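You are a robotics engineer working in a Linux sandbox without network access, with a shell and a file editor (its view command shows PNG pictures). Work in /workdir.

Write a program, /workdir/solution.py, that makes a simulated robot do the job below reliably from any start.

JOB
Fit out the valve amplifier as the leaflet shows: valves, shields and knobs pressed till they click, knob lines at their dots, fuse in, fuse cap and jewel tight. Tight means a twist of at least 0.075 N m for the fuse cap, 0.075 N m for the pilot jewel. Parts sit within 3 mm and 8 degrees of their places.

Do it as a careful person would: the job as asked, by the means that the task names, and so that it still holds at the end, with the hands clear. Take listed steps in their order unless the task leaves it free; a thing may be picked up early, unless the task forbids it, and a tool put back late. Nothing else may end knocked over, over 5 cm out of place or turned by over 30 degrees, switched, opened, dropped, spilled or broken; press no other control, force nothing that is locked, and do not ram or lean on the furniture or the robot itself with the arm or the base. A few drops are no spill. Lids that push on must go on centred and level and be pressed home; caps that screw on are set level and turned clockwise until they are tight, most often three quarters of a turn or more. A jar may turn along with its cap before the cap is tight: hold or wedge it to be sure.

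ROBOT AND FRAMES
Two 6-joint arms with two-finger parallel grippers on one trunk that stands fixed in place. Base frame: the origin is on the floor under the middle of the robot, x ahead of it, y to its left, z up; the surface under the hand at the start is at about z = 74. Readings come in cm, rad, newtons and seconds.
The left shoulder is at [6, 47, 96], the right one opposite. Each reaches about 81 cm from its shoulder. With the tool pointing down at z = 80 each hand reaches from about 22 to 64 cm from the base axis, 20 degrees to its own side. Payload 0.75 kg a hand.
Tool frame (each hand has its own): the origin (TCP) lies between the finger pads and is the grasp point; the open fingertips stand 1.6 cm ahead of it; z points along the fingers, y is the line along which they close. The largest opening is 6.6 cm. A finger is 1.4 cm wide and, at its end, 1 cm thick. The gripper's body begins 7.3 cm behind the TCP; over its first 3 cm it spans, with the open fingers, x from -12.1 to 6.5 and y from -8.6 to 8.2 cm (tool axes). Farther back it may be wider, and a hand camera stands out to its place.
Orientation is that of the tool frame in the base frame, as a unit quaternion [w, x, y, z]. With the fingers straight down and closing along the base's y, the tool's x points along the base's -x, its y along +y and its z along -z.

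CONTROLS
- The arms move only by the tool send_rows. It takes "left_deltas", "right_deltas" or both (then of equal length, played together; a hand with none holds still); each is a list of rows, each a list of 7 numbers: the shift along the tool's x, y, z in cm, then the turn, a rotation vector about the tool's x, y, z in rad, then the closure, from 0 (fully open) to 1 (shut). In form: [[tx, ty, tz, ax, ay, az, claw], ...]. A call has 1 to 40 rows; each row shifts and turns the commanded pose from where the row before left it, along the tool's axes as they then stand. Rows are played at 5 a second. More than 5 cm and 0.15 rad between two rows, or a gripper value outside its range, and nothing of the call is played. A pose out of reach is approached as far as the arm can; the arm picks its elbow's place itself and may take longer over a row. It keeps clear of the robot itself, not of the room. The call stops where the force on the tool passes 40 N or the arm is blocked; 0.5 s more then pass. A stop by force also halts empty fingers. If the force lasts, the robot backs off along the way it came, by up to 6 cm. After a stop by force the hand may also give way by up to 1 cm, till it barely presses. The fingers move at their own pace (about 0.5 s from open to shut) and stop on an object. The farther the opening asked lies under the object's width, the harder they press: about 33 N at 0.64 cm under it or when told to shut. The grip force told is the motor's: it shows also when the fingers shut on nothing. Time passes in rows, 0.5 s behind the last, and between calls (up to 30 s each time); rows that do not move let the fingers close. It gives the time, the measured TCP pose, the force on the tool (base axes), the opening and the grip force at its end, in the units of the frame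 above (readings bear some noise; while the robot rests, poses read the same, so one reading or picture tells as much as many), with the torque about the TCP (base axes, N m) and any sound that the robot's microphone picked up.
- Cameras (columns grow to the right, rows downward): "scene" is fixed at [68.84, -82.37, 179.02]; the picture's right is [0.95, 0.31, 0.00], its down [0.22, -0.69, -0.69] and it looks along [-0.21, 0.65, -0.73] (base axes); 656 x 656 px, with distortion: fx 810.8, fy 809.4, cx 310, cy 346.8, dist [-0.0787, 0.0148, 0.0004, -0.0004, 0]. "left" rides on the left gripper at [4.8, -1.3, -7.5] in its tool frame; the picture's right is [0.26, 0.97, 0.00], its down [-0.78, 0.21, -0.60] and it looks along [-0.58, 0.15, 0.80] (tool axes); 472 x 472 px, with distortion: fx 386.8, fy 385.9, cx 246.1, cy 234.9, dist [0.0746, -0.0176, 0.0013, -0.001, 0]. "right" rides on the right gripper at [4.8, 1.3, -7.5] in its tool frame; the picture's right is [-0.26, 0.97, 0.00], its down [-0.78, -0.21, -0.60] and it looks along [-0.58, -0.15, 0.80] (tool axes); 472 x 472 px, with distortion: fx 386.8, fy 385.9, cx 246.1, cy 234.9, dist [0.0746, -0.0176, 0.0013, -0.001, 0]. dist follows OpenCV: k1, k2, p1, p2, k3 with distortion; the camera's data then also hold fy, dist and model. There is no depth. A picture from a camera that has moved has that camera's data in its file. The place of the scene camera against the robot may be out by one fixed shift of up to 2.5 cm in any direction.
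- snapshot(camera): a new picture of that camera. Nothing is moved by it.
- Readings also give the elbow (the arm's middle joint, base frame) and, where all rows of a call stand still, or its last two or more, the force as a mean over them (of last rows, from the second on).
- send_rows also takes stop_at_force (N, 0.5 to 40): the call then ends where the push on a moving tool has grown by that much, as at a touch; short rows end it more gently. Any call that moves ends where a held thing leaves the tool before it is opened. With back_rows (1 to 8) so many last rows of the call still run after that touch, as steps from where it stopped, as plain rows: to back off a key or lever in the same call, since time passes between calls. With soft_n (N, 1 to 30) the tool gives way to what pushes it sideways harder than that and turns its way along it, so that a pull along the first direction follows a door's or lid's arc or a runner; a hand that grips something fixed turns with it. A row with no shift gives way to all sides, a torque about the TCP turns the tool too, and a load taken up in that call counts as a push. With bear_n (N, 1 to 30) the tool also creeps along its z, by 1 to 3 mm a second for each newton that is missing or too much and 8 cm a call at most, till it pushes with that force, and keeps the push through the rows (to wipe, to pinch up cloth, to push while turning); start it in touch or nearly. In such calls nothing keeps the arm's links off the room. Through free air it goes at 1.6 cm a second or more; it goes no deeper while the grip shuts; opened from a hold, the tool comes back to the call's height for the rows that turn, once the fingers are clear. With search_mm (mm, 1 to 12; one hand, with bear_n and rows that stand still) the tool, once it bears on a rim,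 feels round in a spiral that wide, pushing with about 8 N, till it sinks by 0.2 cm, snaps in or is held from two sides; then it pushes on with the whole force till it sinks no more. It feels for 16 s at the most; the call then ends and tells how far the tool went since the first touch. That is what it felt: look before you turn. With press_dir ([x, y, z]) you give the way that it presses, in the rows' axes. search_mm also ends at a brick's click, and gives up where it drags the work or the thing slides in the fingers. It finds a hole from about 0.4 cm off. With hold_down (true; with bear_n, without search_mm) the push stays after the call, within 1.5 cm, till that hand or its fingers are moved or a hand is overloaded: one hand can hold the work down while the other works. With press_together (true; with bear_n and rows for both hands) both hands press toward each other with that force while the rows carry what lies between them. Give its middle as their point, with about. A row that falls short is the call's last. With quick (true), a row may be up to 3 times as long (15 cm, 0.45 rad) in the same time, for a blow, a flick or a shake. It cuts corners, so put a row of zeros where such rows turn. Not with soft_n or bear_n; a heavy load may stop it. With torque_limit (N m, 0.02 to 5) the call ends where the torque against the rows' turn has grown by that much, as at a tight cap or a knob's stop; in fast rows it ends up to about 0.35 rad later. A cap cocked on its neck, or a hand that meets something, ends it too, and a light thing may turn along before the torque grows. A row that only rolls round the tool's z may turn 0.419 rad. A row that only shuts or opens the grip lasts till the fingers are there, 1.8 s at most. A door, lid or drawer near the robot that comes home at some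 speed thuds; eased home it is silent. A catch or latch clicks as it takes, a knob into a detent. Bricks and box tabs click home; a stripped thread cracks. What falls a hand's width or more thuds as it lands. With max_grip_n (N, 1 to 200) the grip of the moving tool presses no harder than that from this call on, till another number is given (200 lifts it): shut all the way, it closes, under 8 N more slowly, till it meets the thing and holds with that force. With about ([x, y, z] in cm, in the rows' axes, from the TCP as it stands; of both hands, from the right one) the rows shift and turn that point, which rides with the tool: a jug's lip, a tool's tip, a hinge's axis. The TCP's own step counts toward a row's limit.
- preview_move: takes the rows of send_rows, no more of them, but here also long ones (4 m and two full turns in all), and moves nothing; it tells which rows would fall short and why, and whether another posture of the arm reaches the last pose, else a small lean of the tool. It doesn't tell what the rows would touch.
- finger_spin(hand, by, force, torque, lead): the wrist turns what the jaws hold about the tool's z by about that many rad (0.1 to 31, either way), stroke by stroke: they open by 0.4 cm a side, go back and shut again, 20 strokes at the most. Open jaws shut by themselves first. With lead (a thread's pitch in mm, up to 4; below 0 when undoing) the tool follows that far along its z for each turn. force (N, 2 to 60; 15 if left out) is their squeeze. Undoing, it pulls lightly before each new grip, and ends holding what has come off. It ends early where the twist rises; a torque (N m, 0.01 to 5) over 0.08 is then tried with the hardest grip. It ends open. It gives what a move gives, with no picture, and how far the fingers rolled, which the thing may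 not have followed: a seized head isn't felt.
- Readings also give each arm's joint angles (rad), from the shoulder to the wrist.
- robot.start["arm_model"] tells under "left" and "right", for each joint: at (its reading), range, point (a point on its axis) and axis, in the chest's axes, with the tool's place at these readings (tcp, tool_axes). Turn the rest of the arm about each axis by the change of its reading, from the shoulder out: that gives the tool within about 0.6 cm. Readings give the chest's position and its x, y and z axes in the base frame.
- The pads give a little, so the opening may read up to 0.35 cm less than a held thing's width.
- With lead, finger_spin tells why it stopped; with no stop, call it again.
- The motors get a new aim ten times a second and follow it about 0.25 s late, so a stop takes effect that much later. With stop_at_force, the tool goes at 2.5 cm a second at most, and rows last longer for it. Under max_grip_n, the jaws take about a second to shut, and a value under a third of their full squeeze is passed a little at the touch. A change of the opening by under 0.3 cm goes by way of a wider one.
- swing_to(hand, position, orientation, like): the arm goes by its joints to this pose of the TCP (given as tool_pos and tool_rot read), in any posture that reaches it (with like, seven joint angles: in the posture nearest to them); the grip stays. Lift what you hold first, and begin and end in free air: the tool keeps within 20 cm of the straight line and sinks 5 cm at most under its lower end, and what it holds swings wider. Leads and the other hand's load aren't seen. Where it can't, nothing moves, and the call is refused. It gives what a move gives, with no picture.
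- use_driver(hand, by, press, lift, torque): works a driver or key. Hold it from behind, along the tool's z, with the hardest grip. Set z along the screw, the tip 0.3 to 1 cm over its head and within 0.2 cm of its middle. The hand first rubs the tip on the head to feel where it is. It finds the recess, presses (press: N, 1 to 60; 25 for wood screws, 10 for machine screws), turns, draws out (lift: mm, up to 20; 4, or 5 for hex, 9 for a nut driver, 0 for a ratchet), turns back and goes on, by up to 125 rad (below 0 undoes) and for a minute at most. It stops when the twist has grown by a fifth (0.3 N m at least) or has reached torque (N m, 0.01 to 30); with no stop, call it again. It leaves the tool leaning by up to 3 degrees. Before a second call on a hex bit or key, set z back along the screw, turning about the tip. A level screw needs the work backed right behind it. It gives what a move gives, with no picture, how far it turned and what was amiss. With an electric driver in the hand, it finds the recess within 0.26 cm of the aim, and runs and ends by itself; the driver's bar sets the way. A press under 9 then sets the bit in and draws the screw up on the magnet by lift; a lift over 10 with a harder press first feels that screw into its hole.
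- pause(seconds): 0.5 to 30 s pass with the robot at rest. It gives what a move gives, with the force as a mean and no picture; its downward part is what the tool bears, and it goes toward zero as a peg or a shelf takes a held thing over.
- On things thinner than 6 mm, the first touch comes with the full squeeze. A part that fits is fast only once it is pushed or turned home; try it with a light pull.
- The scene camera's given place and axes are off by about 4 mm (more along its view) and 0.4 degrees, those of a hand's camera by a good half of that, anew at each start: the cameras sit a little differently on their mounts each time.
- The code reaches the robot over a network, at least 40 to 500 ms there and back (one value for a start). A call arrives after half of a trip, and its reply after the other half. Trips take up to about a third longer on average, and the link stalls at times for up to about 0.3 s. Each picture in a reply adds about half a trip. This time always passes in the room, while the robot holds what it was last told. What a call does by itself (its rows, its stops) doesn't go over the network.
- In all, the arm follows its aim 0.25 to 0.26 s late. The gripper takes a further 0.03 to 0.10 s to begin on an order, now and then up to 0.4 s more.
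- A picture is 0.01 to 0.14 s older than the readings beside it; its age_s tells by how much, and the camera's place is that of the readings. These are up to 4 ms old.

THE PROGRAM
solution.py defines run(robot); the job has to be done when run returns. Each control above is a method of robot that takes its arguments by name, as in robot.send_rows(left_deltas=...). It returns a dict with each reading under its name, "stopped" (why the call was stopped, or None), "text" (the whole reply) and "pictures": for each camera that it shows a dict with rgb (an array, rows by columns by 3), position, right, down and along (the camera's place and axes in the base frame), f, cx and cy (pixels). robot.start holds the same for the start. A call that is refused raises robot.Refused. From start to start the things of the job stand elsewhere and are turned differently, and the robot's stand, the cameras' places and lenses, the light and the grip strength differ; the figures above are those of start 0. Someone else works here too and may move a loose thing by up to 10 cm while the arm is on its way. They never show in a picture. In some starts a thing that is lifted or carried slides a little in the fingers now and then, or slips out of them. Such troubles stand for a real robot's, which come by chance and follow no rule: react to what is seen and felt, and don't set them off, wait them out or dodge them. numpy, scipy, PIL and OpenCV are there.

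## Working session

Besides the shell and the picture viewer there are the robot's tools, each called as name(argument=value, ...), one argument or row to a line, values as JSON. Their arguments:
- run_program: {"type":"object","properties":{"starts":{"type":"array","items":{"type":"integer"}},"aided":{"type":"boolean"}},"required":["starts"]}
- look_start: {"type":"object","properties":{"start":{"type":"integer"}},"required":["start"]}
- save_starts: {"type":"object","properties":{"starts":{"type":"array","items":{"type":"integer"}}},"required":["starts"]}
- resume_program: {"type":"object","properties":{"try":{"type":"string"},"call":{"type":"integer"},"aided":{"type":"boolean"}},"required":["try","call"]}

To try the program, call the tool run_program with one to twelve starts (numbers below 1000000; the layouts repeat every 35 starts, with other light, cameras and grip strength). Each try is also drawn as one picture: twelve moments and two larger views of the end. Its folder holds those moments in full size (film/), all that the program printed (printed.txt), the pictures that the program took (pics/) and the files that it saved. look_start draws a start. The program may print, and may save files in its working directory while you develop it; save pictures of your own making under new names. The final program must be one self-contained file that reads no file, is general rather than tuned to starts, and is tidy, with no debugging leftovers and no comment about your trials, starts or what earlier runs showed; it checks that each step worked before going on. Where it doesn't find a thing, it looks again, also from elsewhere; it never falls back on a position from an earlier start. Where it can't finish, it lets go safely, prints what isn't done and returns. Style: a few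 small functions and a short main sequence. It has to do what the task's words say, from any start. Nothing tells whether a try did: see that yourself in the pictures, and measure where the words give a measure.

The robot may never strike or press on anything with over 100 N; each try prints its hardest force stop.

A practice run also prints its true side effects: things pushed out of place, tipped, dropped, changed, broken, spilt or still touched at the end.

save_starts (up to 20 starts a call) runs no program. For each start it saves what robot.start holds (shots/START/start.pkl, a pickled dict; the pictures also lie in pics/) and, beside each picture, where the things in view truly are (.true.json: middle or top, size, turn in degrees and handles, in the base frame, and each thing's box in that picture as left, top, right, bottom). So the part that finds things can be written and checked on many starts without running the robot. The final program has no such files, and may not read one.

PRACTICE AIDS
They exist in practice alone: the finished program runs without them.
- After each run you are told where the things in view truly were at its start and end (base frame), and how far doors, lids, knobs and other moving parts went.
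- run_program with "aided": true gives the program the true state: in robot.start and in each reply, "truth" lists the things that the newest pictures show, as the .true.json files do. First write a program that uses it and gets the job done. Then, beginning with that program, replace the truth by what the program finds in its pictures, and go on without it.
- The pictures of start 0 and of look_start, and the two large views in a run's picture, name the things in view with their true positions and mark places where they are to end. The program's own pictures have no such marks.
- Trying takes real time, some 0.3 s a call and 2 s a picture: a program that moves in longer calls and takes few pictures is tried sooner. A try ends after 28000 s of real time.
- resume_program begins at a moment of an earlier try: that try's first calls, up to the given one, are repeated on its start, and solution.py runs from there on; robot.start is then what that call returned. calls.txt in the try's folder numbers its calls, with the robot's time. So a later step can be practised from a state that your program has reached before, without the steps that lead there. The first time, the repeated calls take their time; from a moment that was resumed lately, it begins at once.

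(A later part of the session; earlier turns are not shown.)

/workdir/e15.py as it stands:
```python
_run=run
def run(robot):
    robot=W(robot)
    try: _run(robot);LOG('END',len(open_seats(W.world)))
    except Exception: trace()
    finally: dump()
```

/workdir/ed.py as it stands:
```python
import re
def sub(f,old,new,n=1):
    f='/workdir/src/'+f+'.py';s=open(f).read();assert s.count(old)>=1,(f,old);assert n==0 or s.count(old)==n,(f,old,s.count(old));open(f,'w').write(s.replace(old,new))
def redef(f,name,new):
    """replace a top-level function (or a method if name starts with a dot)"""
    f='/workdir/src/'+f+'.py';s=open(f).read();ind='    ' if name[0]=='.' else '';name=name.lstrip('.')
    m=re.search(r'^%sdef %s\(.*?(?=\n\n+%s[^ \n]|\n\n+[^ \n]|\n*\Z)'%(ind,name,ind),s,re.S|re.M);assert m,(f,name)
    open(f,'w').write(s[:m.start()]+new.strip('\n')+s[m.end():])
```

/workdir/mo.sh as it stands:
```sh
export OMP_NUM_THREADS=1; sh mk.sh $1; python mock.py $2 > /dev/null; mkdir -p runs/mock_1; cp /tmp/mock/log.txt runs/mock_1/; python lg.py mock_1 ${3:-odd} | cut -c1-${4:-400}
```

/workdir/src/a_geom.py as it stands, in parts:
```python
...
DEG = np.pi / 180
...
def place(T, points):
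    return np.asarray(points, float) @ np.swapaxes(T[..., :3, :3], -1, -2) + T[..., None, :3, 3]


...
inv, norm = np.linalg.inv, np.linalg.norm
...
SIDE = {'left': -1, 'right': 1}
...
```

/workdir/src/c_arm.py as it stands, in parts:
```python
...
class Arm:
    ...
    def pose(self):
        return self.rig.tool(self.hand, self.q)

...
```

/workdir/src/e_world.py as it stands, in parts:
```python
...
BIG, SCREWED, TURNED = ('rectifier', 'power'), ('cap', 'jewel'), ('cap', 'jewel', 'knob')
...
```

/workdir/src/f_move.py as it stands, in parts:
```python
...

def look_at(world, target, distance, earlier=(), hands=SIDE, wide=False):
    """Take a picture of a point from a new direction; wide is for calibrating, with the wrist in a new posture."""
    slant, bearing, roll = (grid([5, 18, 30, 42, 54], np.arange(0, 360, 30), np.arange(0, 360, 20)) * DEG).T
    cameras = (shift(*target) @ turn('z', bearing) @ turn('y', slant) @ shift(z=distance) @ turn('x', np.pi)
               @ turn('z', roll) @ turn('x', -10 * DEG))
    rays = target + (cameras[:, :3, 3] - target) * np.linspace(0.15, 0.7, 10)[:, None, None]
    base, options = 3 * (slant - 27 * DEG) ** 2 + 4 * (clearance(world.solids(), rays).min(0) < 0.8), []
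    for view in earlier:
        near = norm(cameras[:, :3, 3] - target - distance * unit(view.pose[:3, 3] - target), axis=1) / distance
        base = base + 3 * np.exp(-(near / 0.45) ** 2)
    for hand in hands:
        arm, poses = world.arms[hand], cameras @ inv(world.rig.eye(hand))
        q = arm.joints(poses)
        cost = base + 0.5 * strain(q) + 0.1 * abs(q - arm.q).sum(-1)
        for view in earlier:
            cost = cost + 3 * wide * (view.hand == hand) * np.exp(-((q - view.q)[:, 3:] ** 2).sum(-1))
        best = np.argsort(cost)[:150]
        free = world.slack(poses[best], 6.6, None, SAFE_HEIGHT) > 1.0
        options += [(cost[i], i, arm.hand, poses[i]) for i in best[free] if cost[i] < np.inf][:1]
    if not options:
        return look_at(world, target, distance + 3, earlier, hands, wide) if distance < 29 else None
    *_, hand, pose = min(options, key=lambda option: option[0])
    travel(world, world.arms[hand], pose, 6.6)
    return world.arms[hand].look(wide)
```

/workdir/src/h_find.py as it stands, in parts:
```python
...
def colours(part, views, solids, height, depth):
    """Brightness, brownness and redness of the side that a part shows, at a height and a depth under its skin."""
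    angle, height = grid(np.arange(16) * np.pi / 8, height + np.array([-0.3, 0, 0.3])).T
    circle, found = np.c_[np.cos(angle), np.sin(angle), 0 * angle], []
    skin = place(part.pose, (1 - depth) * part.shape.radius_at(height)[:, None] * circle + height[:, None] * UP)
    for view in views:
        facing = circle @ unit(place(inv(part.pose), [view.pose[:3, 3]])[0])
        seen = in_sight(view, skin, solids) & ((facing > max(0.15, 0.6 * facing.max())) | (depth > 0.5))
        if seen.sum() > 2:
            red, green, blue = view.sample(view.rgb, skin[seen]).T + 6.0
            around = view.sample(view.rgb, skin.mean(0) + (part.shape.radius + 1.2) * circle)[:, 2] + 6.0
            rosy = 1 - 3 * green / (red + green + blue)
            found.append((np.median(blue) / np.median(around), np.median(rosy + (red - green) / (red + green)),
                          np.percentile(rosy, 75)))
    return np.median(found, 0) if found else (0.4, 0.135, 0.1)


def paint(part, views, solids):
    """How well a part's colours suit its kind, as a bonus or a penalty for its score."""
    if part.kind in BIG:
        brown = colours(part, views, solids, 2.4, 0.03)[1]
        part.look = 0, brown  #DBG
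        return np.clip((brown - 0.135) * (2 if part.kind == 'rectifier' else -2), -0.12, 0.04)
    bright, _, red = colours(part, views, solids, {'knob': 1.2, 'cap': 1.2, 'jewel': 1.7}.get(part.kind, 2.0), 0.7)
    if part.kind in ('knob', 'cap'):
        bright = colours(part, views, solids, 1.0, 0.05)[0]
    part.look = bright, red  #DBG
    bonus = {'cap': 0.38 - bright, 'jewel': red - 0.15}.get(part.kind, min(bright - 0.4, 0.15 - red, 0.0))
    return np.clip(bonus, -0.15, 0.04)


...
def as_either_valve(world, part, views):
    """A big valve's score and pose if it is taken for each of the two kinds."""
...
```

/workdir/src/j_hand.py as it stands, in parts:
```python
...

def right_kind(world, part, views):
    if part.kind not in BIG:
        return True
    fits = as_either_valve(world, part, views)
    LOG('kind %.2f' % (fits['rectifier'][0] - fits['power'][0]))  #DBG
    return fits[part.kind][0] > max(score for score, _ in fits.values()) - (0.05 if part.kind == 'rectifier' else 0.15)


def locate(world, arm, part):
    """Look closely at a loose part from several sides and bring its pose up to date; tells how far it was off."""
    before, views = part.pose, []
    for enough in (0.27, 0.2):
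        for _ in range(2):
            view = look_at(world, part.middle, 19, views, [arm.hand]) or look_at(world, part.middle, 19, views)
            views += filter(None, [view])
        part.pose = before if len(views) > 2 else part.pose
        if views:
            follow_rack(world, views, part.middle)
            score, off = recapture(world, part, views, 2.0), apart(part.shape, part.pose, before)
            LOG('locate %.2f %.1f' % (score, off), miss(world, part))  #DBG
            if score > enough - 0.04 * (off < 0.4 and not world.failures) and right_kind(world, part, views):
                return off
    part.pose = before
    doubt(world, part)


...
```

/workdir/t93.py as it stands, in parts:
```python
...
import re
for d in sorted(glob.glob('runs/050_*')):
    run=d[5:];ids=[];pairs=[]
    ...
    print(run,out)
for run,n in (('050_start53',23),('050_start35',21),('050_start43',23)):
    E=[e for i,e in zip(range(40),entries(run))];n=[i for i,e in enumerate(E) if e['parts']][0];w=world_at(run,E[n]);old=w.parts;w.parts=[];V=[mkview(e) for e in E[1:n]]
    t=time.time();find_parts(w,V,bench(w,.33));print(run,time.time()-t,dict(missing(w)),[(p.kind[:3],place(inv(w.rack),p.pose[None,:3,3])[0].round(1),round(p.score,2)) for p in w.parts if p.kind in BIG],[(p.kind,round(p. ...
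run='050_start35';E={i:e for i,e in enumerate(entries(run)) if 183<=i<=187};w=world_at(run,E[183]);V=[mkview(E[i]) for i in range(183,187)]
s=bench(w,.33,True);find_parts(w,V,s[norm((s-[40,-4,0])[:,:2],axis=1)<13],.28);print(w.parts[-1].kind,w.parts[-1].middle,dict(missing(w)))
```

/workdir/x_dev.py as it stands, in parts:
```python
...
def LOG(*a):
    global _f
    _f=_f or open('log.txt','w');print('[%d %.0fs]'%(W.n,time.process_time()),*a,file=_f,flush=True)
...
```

View /workdir/v/z.png

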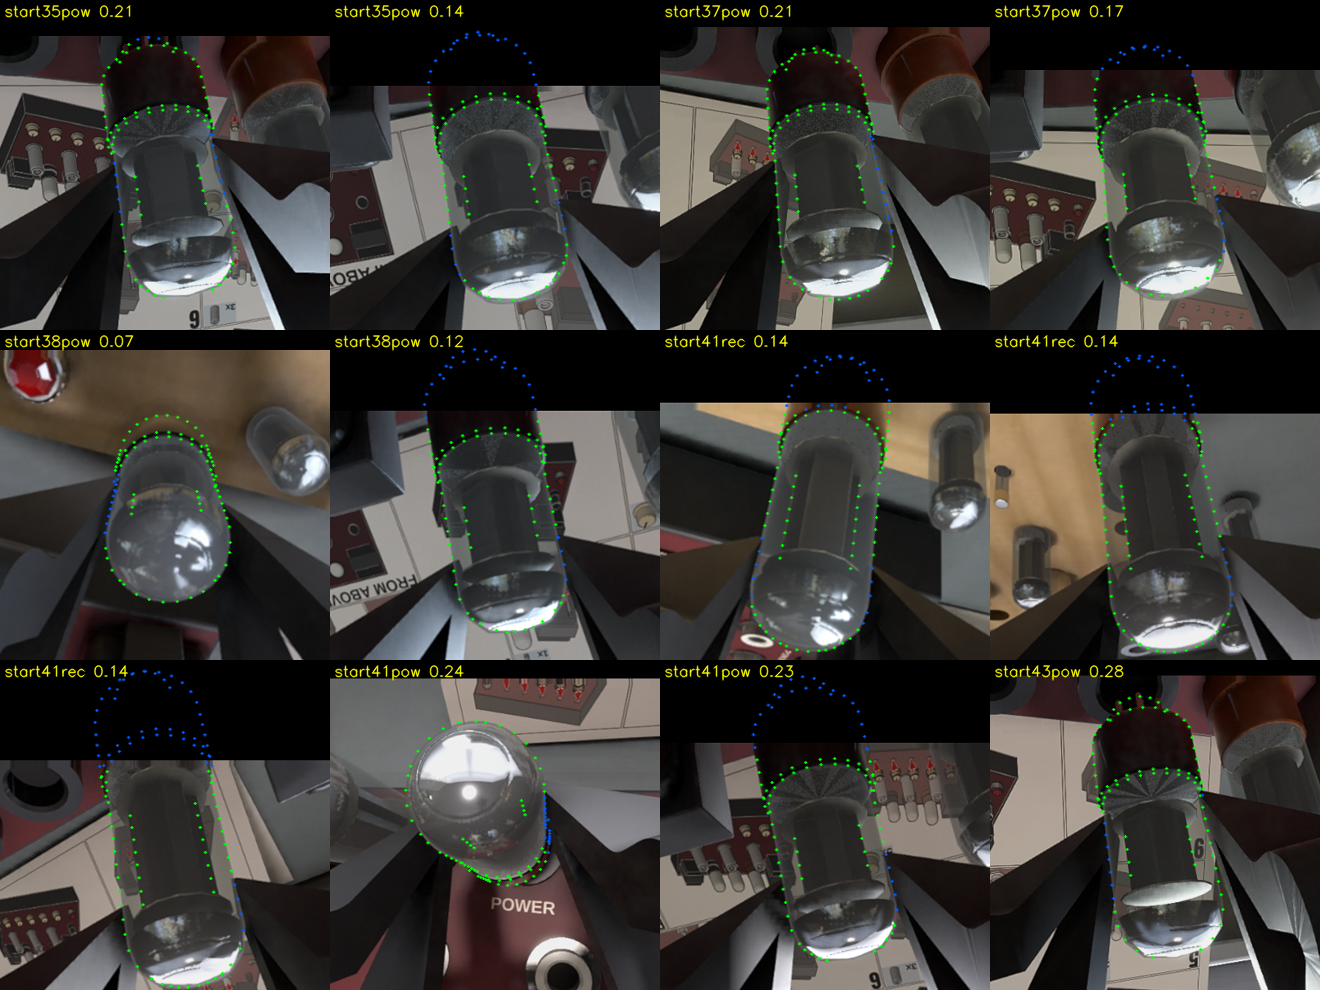

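```bash
cd /workdir && export OMP_NUM_THREADS=1 && python - <<'E'
from ed import *
sub('h_find',"(brown - 0.135)","(brown - 0.115)")
sub('h_find',"(0.4, 0.135, 0.1)","(0.4, 0.115, 0.1)")
redef('j_hand','right_kind','''
def right_kind(world, part, views):
    """False for a supposed rectifier that looks much more like a power valve."""
    if part.kind != 'rectifier':
        return True
    fits = as_either_valve(world, part, views)
    LOG('kind %.2f' % (fits['rectifier'][0] - fits['power'][0]))  #DBG
    return fits['rectifier'][0] > fits['power'][0] - (0.16 if len(views) > 2 else 0.05)
''')
sub('j_hand',"""    for enough in (0.27, 0.2):
        for _ in range(2):
            view = look_at(world, part.middle, 19, views, [arm.hand]) or look_at(world, part.middle, 19, views)
""","""    for enough, tilt in ((0.27, 27 * DEG), (0.2, 45 * DEG)):
        for _ in range(2):
            view = look_at(world, part.middle, 19, views, [arm.hand], tilt=tilt) or look_at(world, part.middle, 19, views)
""")
sub('f_move',"earlier=(), hands=SIDE, wide=False):","earlier=(), hands=SIDE, wide=False, tilt=27 * DEG):")
sub('f_move',"3 * (slant - 27 * DEG) ** 2","3 * (slant - tilt) ** 2")
sub('f_move',"distance + 3, earlier, hands, wide)","distance + 3, earlier, hands, wide, tilt)")
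E
python - <<'E'
s=open('/workdir/t93.py').read()
i=s.index("for d in sorted");j=s.index("for run,n in")
s=s[:i]+"for run in [d[5:] for d in sorted(glob.glob('runs/050_*'))][int(sys.argv[1])::2]:"+s[s.index("\n",j):s.index("run='050_start35';E={")]
s=s.replace("[(p.kind[:3],place(inv(w.rack),p.pose[None,:3,3])[0].round(1),round(p.score,2)) for p in w.parts if p.kind in BIG],","")
open('/workdir/t97.py','w').write(s)
E
(python t97.py 0 > /tmp/a.txt &  python t97.py 1 > /tmp/b.txt; wait); cat /tmp/a.txt /tmp/b.txt; sh mo.sh e15.py 1; tail -1 runs/mock_1/log.txt
```

```text
leads [-0.2   0.01 -0.2 ] 050_start35 31.538400411605835 {} [('power', np.float64(0.27))]
leads [-0.2  -0.16  0.22] 050_start38 13.695347309112549 {} []
leads [-0.15  0.17 -0.21] 050_start43 9.150321245193481 {} []
leads [-0.26 -0.31  0.19] 050_start45 18.72973346710205 {} []
leads [-0.16 -0.2   0.22] 050_start48 9.362164974212646 {} []
leads [-0.23  0.17 -0.3 ] 050_start52 24.467252731323242 {} []
leads [ 0.17 -0.2  -0.21] 050_start37 9.559720516204834 {} []
leads [ 0.17 -0.17 -0.22] 050_start41 9.724988460540771 {} []
leads [ 0.21  0.07 -0.2 ] 050_start44 8.882040023803711 {} []
leads [-0.22 -0.2   0.18] 050_start47 19.061636209487915 {} []
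leads [-0.23 -0.19  0.11] 050_start50 18.907657384872437 {} []
leads [-0.18 -0.13  0.16] 050_start53 25.564533948898315 {} [('power', np.float64(0.31))]
## mock_1 972 calls 80 s
[972 80s] END 0
```

```bash
cd /workdir && ls && wc -l src/*.py && cat mk.sh && cat src/x_dev.py && cat e15.py
```

```text
D0.pkl
an1.py
an2.py
an3.py
an4.py
bigd.pkl
bm.py
cam.py
capb.pkl
capd.pkl
e10.py
e11.py
e12.py
e13.py
e14.py
e15.py
e16.py
e17.py
e18.py
e19.py
e2.py
e20.py
e21.py
e22.py
e3.py
e4.py
e5.py
e6.py
e7.py
e8.py
e9.py
ed.py
hb.py
kin.py
lay.py
layouts.pkl
ld.py
lf.py
lg.py
lg.sh
mk.sh
mk1.py
mk2.py
mo.sh
mock.py
model0.pkl
mont.py
ob.pkl
pics
pt.sh
pv.py
runs
shots
show.py
solution.py
src
src_bak1
src_bak2
src_bak3
src_bak4
src_old
st.py
start0
sv.py
t1.py
t10.py
t11.py
t12.py
t13.py
t14.py
t15.py
t16.py
t17.py
t18.py
t19.py
t2.py
t20.py
t21.py
t22.py
t23.py
t24.py
t25.py
t26.py
t27.py
t28.py
t3.py
t30.py
t31.py
t32.py
t33.py
t34.py
t35.py
t36.py
t37.py
t4.py
t40.py
t41.py
t41a.py
t42.py
t43.py
t44.py
t45.py
t46.py
t47.py
t48.py
t49.py
t5.py
t50.py
t51.py
t6.py
t60.py
t61.py
t62.py
t63.py
t64.py
t65.py
t66.py
t67.py
t68.py
t7.py
t70.py
t71.py
t72.py
t73.py
t74.py
t75.py
t76.py
t8.py
t80.py
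t81.py
t82.py
t83.py
t84.py
t85.py
t86.py
t87.py
t88.py
t89.py
t9.py
t90.py
t91.py
t92.py
t93.py
t94.py
t95.py
t96.py
t97.py
truth.py
v
x_dev.py
x_dev_old.py
   132 src/a_geom.py
   228 src/b_rig.py
   167 src/c_arm.py
    77 src/d_shape.py
   111 src/e_world.py
   119 src/f_move.py
    90 src/g_see.py
   290 src/h_find.py
   180 src/i_plan.py
   207 src/j_hand.py
   229 src/k_seat.py
   153 src/m_main.py
  1983 total
cat src/[a-y]_*.py x_dev.py $1 > solution.pycat: src/x_dev.py: No such file or directory
```

```bash
cd /workdir && cat x_dev.py && cat e15.py && sh mk.sh e15.py && python -c "import ast;ast.parse(open('solution.py').read())" && grep -n "truth" solution.py | head -20; grep -n DBG src/*.py
```

```text
import pickle,time,os,sys
np.set_printoptions(linewidth=220,suppress=True,precision=2)
_f=None
def LOG(*a):
    global _f
    _f=_f or open('log.txt','w');print('[%d %.0fs]'%(W.n,time.process_time()),*a,file=_f,flush=True)
class W:
    tw=[];n=0;T={};pics=0;last=None;world=None
    def __init__(s,r): s.r=r;s.start=r.start;s.Refused=r.Refused;s.note(r.start);pickle.dump(r.start,open('start.pkl','wb'))
    def note(s,r):
        if r.get('truth'): W.last=r['truth']
        for t in r.get('truth',[]): W.T[(t['name'],tuple(t['centre']))]=t
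    def __getattr__(s,k):
        f=getattr(s.r,k)
        def g(**kw):
            r=f(**kw);W.n+=1;s.note(r)
            if r.get('stopped') and 'torque grew' not in r['stopped']: LOG('STOP',r['stopped'][:200])
            for l in r.get('text','').split('\n'):
                if 'out of reach' in l: LOG('SHORT',sys._getframe(2).f_code.co_name,sys._getframe(3).f_code.co_name,l[l.find('(row'):][:110])
            if r.get('heard'): LOG('HEARD',r['heard'])
            return r
        return g
def note_picture(a,picture,view,tag=''):
    w=W.world
    with open('pics%d.pk'%(W.pics//80),'ab') as f: pickle.dump(dict(tag=tag,h=a.hand,pic={**picture,'rgb':cv2.imencode('.png',picture['rgb'])[1]},pose=view.pose,q=view.q,x=a.rig.x.copy(),eye=view.eye,opening=a.opening,truth=W.last,n=W.n,labels=view.labels,
        held=a.part and (a.part.kind,a.hold),parts=[(p.kind,p.pose,p.seat and tuple(p.seat)) for p in w.parts],rack=w.rack,table=w.table,leaflet=w.leaflet),f)
    LOG('pic',W.pics,a.hand,view.pose[:3,3].round(0),a.q.round(1),view.labels,getattr(view,'shot',np.zeros(0)).round(1));W.pics+=1
def truth(name,near=None):
    c=[t for t in W.T.values() if name in t['name']]
    return min(c,key=lambda t:norm(np.array(t['centre'][:2])-near[:2])) if near is not None else c
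def now(name,near):
    c=[t for t in W.last or [] if name in t['name']]
    return min(c,key=lambda t:norm(np.array(t['centre'])-near)) if c else None
def dump(): pickle.dump(list(W.T.values()),open('truth.pkl','wb'))
NAME={'rectifier':'rectifier','power':'power valve','preamp':'preamp','shield':'shield','fuse':'glass fuse','cap':'fuse cap','jewel':'jewel','knob':'knob'}
def to_true(world):
    ch=truth('chassis')
    return shift(*ch[0]['centre'])@turn('z',ch[0]['yaw']*DEG)@inv(world.rig.chassis()) if ch else np.eye(4)
def miss(world,part,pose=None,local=False):
    pose=to_true(world)@(part.pose if pose is None else pose);m=(pose@shift(z=part.shape.height/2))[:3,3];t=now(NAME[part.kind],m)
    if not t or norm(m-t['centre'])>2: return None
    e=(m-t['centre'])*10
    return 'e%.0f,%.0f,%.0f'%tuple(pose[:3,:3].T@e if local else e)+' t%.0f/%s'%(np.arccos(pose[2,2].clip(-1,1))/DEG,t.get('tilt'))
def save_state(world,name):
    pickle.dump(dict(x=world.rig.x,spread=world.rig.spread,mount=world.rig.mount,rack=world.rack,table=world.table,leaflet=world.leaflet,parts=[(p.kind,p.pose,p.seat and tuple(p.seat)) for p in world.parts],T=W.T,
        arms={h:(a.sag,a.aim,a.claw) for h,a in world.arms.items()}),open(name+'x'*os.path.exists(name+'.ck')+'.ck','wb'));LOG('CHECKPOINT',name)
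def load_state(world,f):
    d=pickle.load(open(f,'rb'));r=world.rig;r.x,r.spread,r.mount,world.rack,world.leaflet=d['x'],d['spread'],d['mount'],d['rack'],d['leaflet'];W.T.update(d['T']);world.table=d.get('table',world.rack)
    for k,p,s,*t in d['parts']: world.parts.append(Part(k,p));world.parts[-1].seat=Seat(*s) if s else None;world.parts[-1].score=0;world.parts[-1].done=bool(s)
    for h,a in world.arms.items(): 
        sag,_,a.claw=d['arms'][h]
        if sag.ndim==1: a.sag=sag
def trace():
    import traceback;LOG('EXC'," ".join(l for l in traceback.format_exc().split("\n")[-9:] if "^^" not in l and "~~" not in l)[-420:])
def resumed(robot,run,name):
    robot=W(robot);here=robot.start;robot.start=pickle.load(open(f'/workdir/runs/{run}/start.pkl','rb'));pickle.dump(robot.start,open('start.pkl','wb'));tc=Arm.take_charge;Arm.take_charge=lambda s:0;W.world=world=World(robot);Arm.take_charge=tc
    for a in world.arms.values(): a.note(here);a.heard='';a.take_charge()
    load_state(world,f'/workdir/runs/{run}/{name}.ck');world.arms['right'].clicks+=unlatched(world);return world
def true_yaw(part):
    t,ch=now('knob',part.middle),now('chassis',part.middle)
    return 'true %d'%((t['yaw']-ch['yaw']+180)%360-180) if t and ch and norm(t['centre']-part.middle)<2 else ''
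SV=[]
_send=Arm.send
def send(self,aims,rest=1,**o):
    import sys
    q0,a0=self.q,self.aim;r=_send(self,aims,rest,**o);f=sys._getframe(1)
    SV.append(dict(n=W.n,h=self.hand,q0=q0,a0=a0,aims=np.array(aims),q=self.q,ok=r,rest=rest,by=[f.f_code.co_name,f.f_back.f_code.co_name,f.f_back.f_back.f_code.co_name],part=self.part and self.part.kind,F=self.reply[self.hand+'_contact_force'],T=self.reply[self.hand+'_wrist_torque'],goal=f.f_locals.get('q'),t=self.reply['time'],J=self.reply.get(self.hand+'_joint angles'),P=self.reply[self.hand+'_tool_pos'],R=self.reply[self.hand+'_tool_rot']))
    return r
Arm.send=send
def dump(): pickle.dump(list(W.T.values()),open('truth.pkl','wb'));pickle.dump(SV,open('sv.pkl','wb'))
_run=run
def run(robot):
    robot=W(robot)
    try: _run(robot);LOG('END',len(open_seats(W.world)))
    except Exception: trace()
    finally: dump()
1996:        if r.get('truth'): W.last=r['truth']
1997:        for t in r.get('truth',[]): W.T[(t['name'],tuple(t['centre']))]=t
2010:    with open('pics%d.pk'%(W.pics//80),'ab') as f: pickle.dump(dict(tag=tag,h=a.hand,pic={**picture,'rgb':cv2.imencode('.png',picture['rgb'])[1]},pose=view.pose,q=view.q,x=a.rig.x.copy(),eye=view.eye,opening=a.opening,truth=W.last,n=W.n,labels=view.labels,
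2013:def truth(name,near=None):
2019:def dump(): pickle.dump(list(W.T.values()),open('truth.pkl','wb'))
2022:    ch=truth('chassis')
2055:def dump(): pickle.dump(list(W.T.values()),open('truth.pkl','wb'));pickle.dump(SV,open('sv.pkl','wb'))
src/b_rig.py:215:        view.shot=x[n:]/self.SHOT  #DBG
src/c_arm.py:70:        LOG('charge REFUSED') if self.adrift else 0  #DBG
src/c_arm.py:165:        note_picture(self, picture, view)  #DBG
src/h_find.py:139:        part.look = 0, brown  #DBG
src/h_find.py:144:    part.look = bright, red  #DBG
src/h_find.py:219:        LOG('rack', len(near), '%.2f %.2f' % (score.max(), score[len(score) // 2]), x[score.argmax()].round(2), y[score.argmax()].round(2), yaw[score.argmax()].round(2))  #DBG
src/h_find.py:248:    LOG('leads', np.round(leads, 2))  #DBG
src/h_find.py:271:                part.score = score  #DBG
src/h_find.py:273:        world.scored = scored or world.scored  #DBG
src/i_plan.py:118:            LOG('route',round(total[0],1),'>'.join('%s%d/%.1f%s'%(arms[h].hand[0],round(-180+7.5*(w%48)),GRIP_HEIGHTS[part.kind][w//48],'L'*int(abs(stops[b][2,2])<.5)) for (h,w),b in zip(ways,route[1:])))  #DBG
src/j_hand.py:24:    LOG('kind %.2f' % (fits['rectifier'][0] - fits['power'][0]))  #DBG
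src/j_hand.py:39:            LOG('locate %.2f %.1f' % (score, off), miss(world, part))  #DBG
src/j_hand.py:55:    LOG('sight %.2f lead %.2f' % (score, lead), ((pose - part.pose)[:3, 3] * 10).round(), miss(world, part, pose))  #DBG
src/j_hand.py:87:    LOG('grip', arm.opening, 'skew %d'%(np.arcsin((inv(start)@part.pose)[1,2])/DEG), (gap(part.pose @ grasp, start)[:3] * 10).round(), (gap(start, arm.pose)[:3] * 10).round())  #DBG
src/j_hand.py:126:    LOG('hold %.2f/%.2f' % (score, found[0][1]), (gap(PAD, arm.hold@inv(before)@PAD) * [10, 10, 10, 57, 57, 57])[[0,2,4]].round(), miss(W.world, arm.part, arm.views[-1].pose @ inv(views[0].pose) @ arm.hold, True), 'L%d'%arm.views[-1].labels)  #DBG
src/j_hand.py:129:        LOG('line %d %.2f' % (line / DEG, clear))  #DBG
src/j_hand.py:164:        LOG('  f', force, (miss * 10).round(1), 'F', np.round(arm.reply[arm.hand + '_contact_force']), arm.heard)  #DBG
src/j_hand.py:187:        LOG('down', place(inv(world.rack), chosen[-1][None, :3, 3])[0].round(), 'lean %d' % (leans[lean] / DEG))  #DBG
src/k_seat.py:30:    LOG('pull %.2f' % (arm.pose[2, 3] - height))  #DBG
src/k_seat.py:63:        LOG('peck', k, '%.0f,%.0f,%.0f' % (10 * (spot[0] + x), 10 * (spot[1] + y), 10 * height), arm.heard)  #DBG
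src/k_seat.py:103:    LOG('take', arm.hand, '%d y%d' % (np.arccos(-tool[2, 2]) / DEG, yaw * 15), view.labels, (arm.miss(drift @ arm.pose) * 10).round())  #DBG
src/k_seat.py:123:    before=arm.pose  #DBG
src/k_seat.py:127:    p1,o1,m1=arm.pose,arm.opening,arm.miss(axis @ turn('z', angle / 2) @ inv(axis) @ tool)  #DBG
src/k_seat.py:131:    W.tw.append('%d:%d%s/%.0f/%.0f' % (norm(gap(before, p1)[3:]) / DEG, 100*(torque - arm.reply[arm.hand + '_wrist_torque'][2]), '' if o1>1.5 else 'X', off*10, -m1[2]*10))  #DBG
src/k_seat.py:140:        LOG('again', lift, arm.heard)  #DBG
src/k_seat.py:159:            LOG('twists', *W.tw); W.tw = []  #DBG
src/k_seat.py:172:            LOG('seen %.2f' % score, [v.labels for v in views])  #DBG
src/k_seat.py:188:            LOG('dot %.0f %.2f %.2f' % (line / DEG, clear, score), view.labels, true_yaw(part))  #DBG
src/k_seat.py:205:        LOG('twists', *W.tw, arm.heard); W.tw = []  #DBG
src/k_seat.py:228:            LOG('home', part.kind, arm.heard)  #DBG
src/m_main.py:13:    LOG('found',dict(missing(world)),[(p.kind[:3],round(float(p.score),2)) for p in world.parts[-4:]]);save_state(world,'s')  #DBG
src/m_main.py:23:    LOG('chassis', (gap(before, rig.chassis()) * [10, 10, 10, 57, 57, 57])[[0, 1, 5]].round(1))  #DBG
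src/m_main.py:42:    LOG('searched', dict(missing(world)), [(p.kind, round(p.score, 2), miss(world, p)) for p in world.parts[-2:]])  #DBG
src/m_main.py:53:        LOG('aside', other.kind, bool(move)) if other else 0  #DBG
src/m_main.py:103:    LOG('unlatched', unlatched(world)) if unlatched(world) else 0  #DBG
src/m_main.py:117:                LOG('=====', SEATS.index(seat), seat.kind) if not world.failures else 0  #DBG
src/m_main.py:120:                save_state(world, 's%d' % SEATS.index(seat))  #DBG
src/m_main.py:122:                LOG('twists', *W.tw) if W.tw else 0; W.tw = []; LOG('TROUBLE', trouble)  #DBG
src/m_main.py:123:                if W.n > 2300: raise  #DBG
src/m_main.py:142:    W.world = world  #DBG
```

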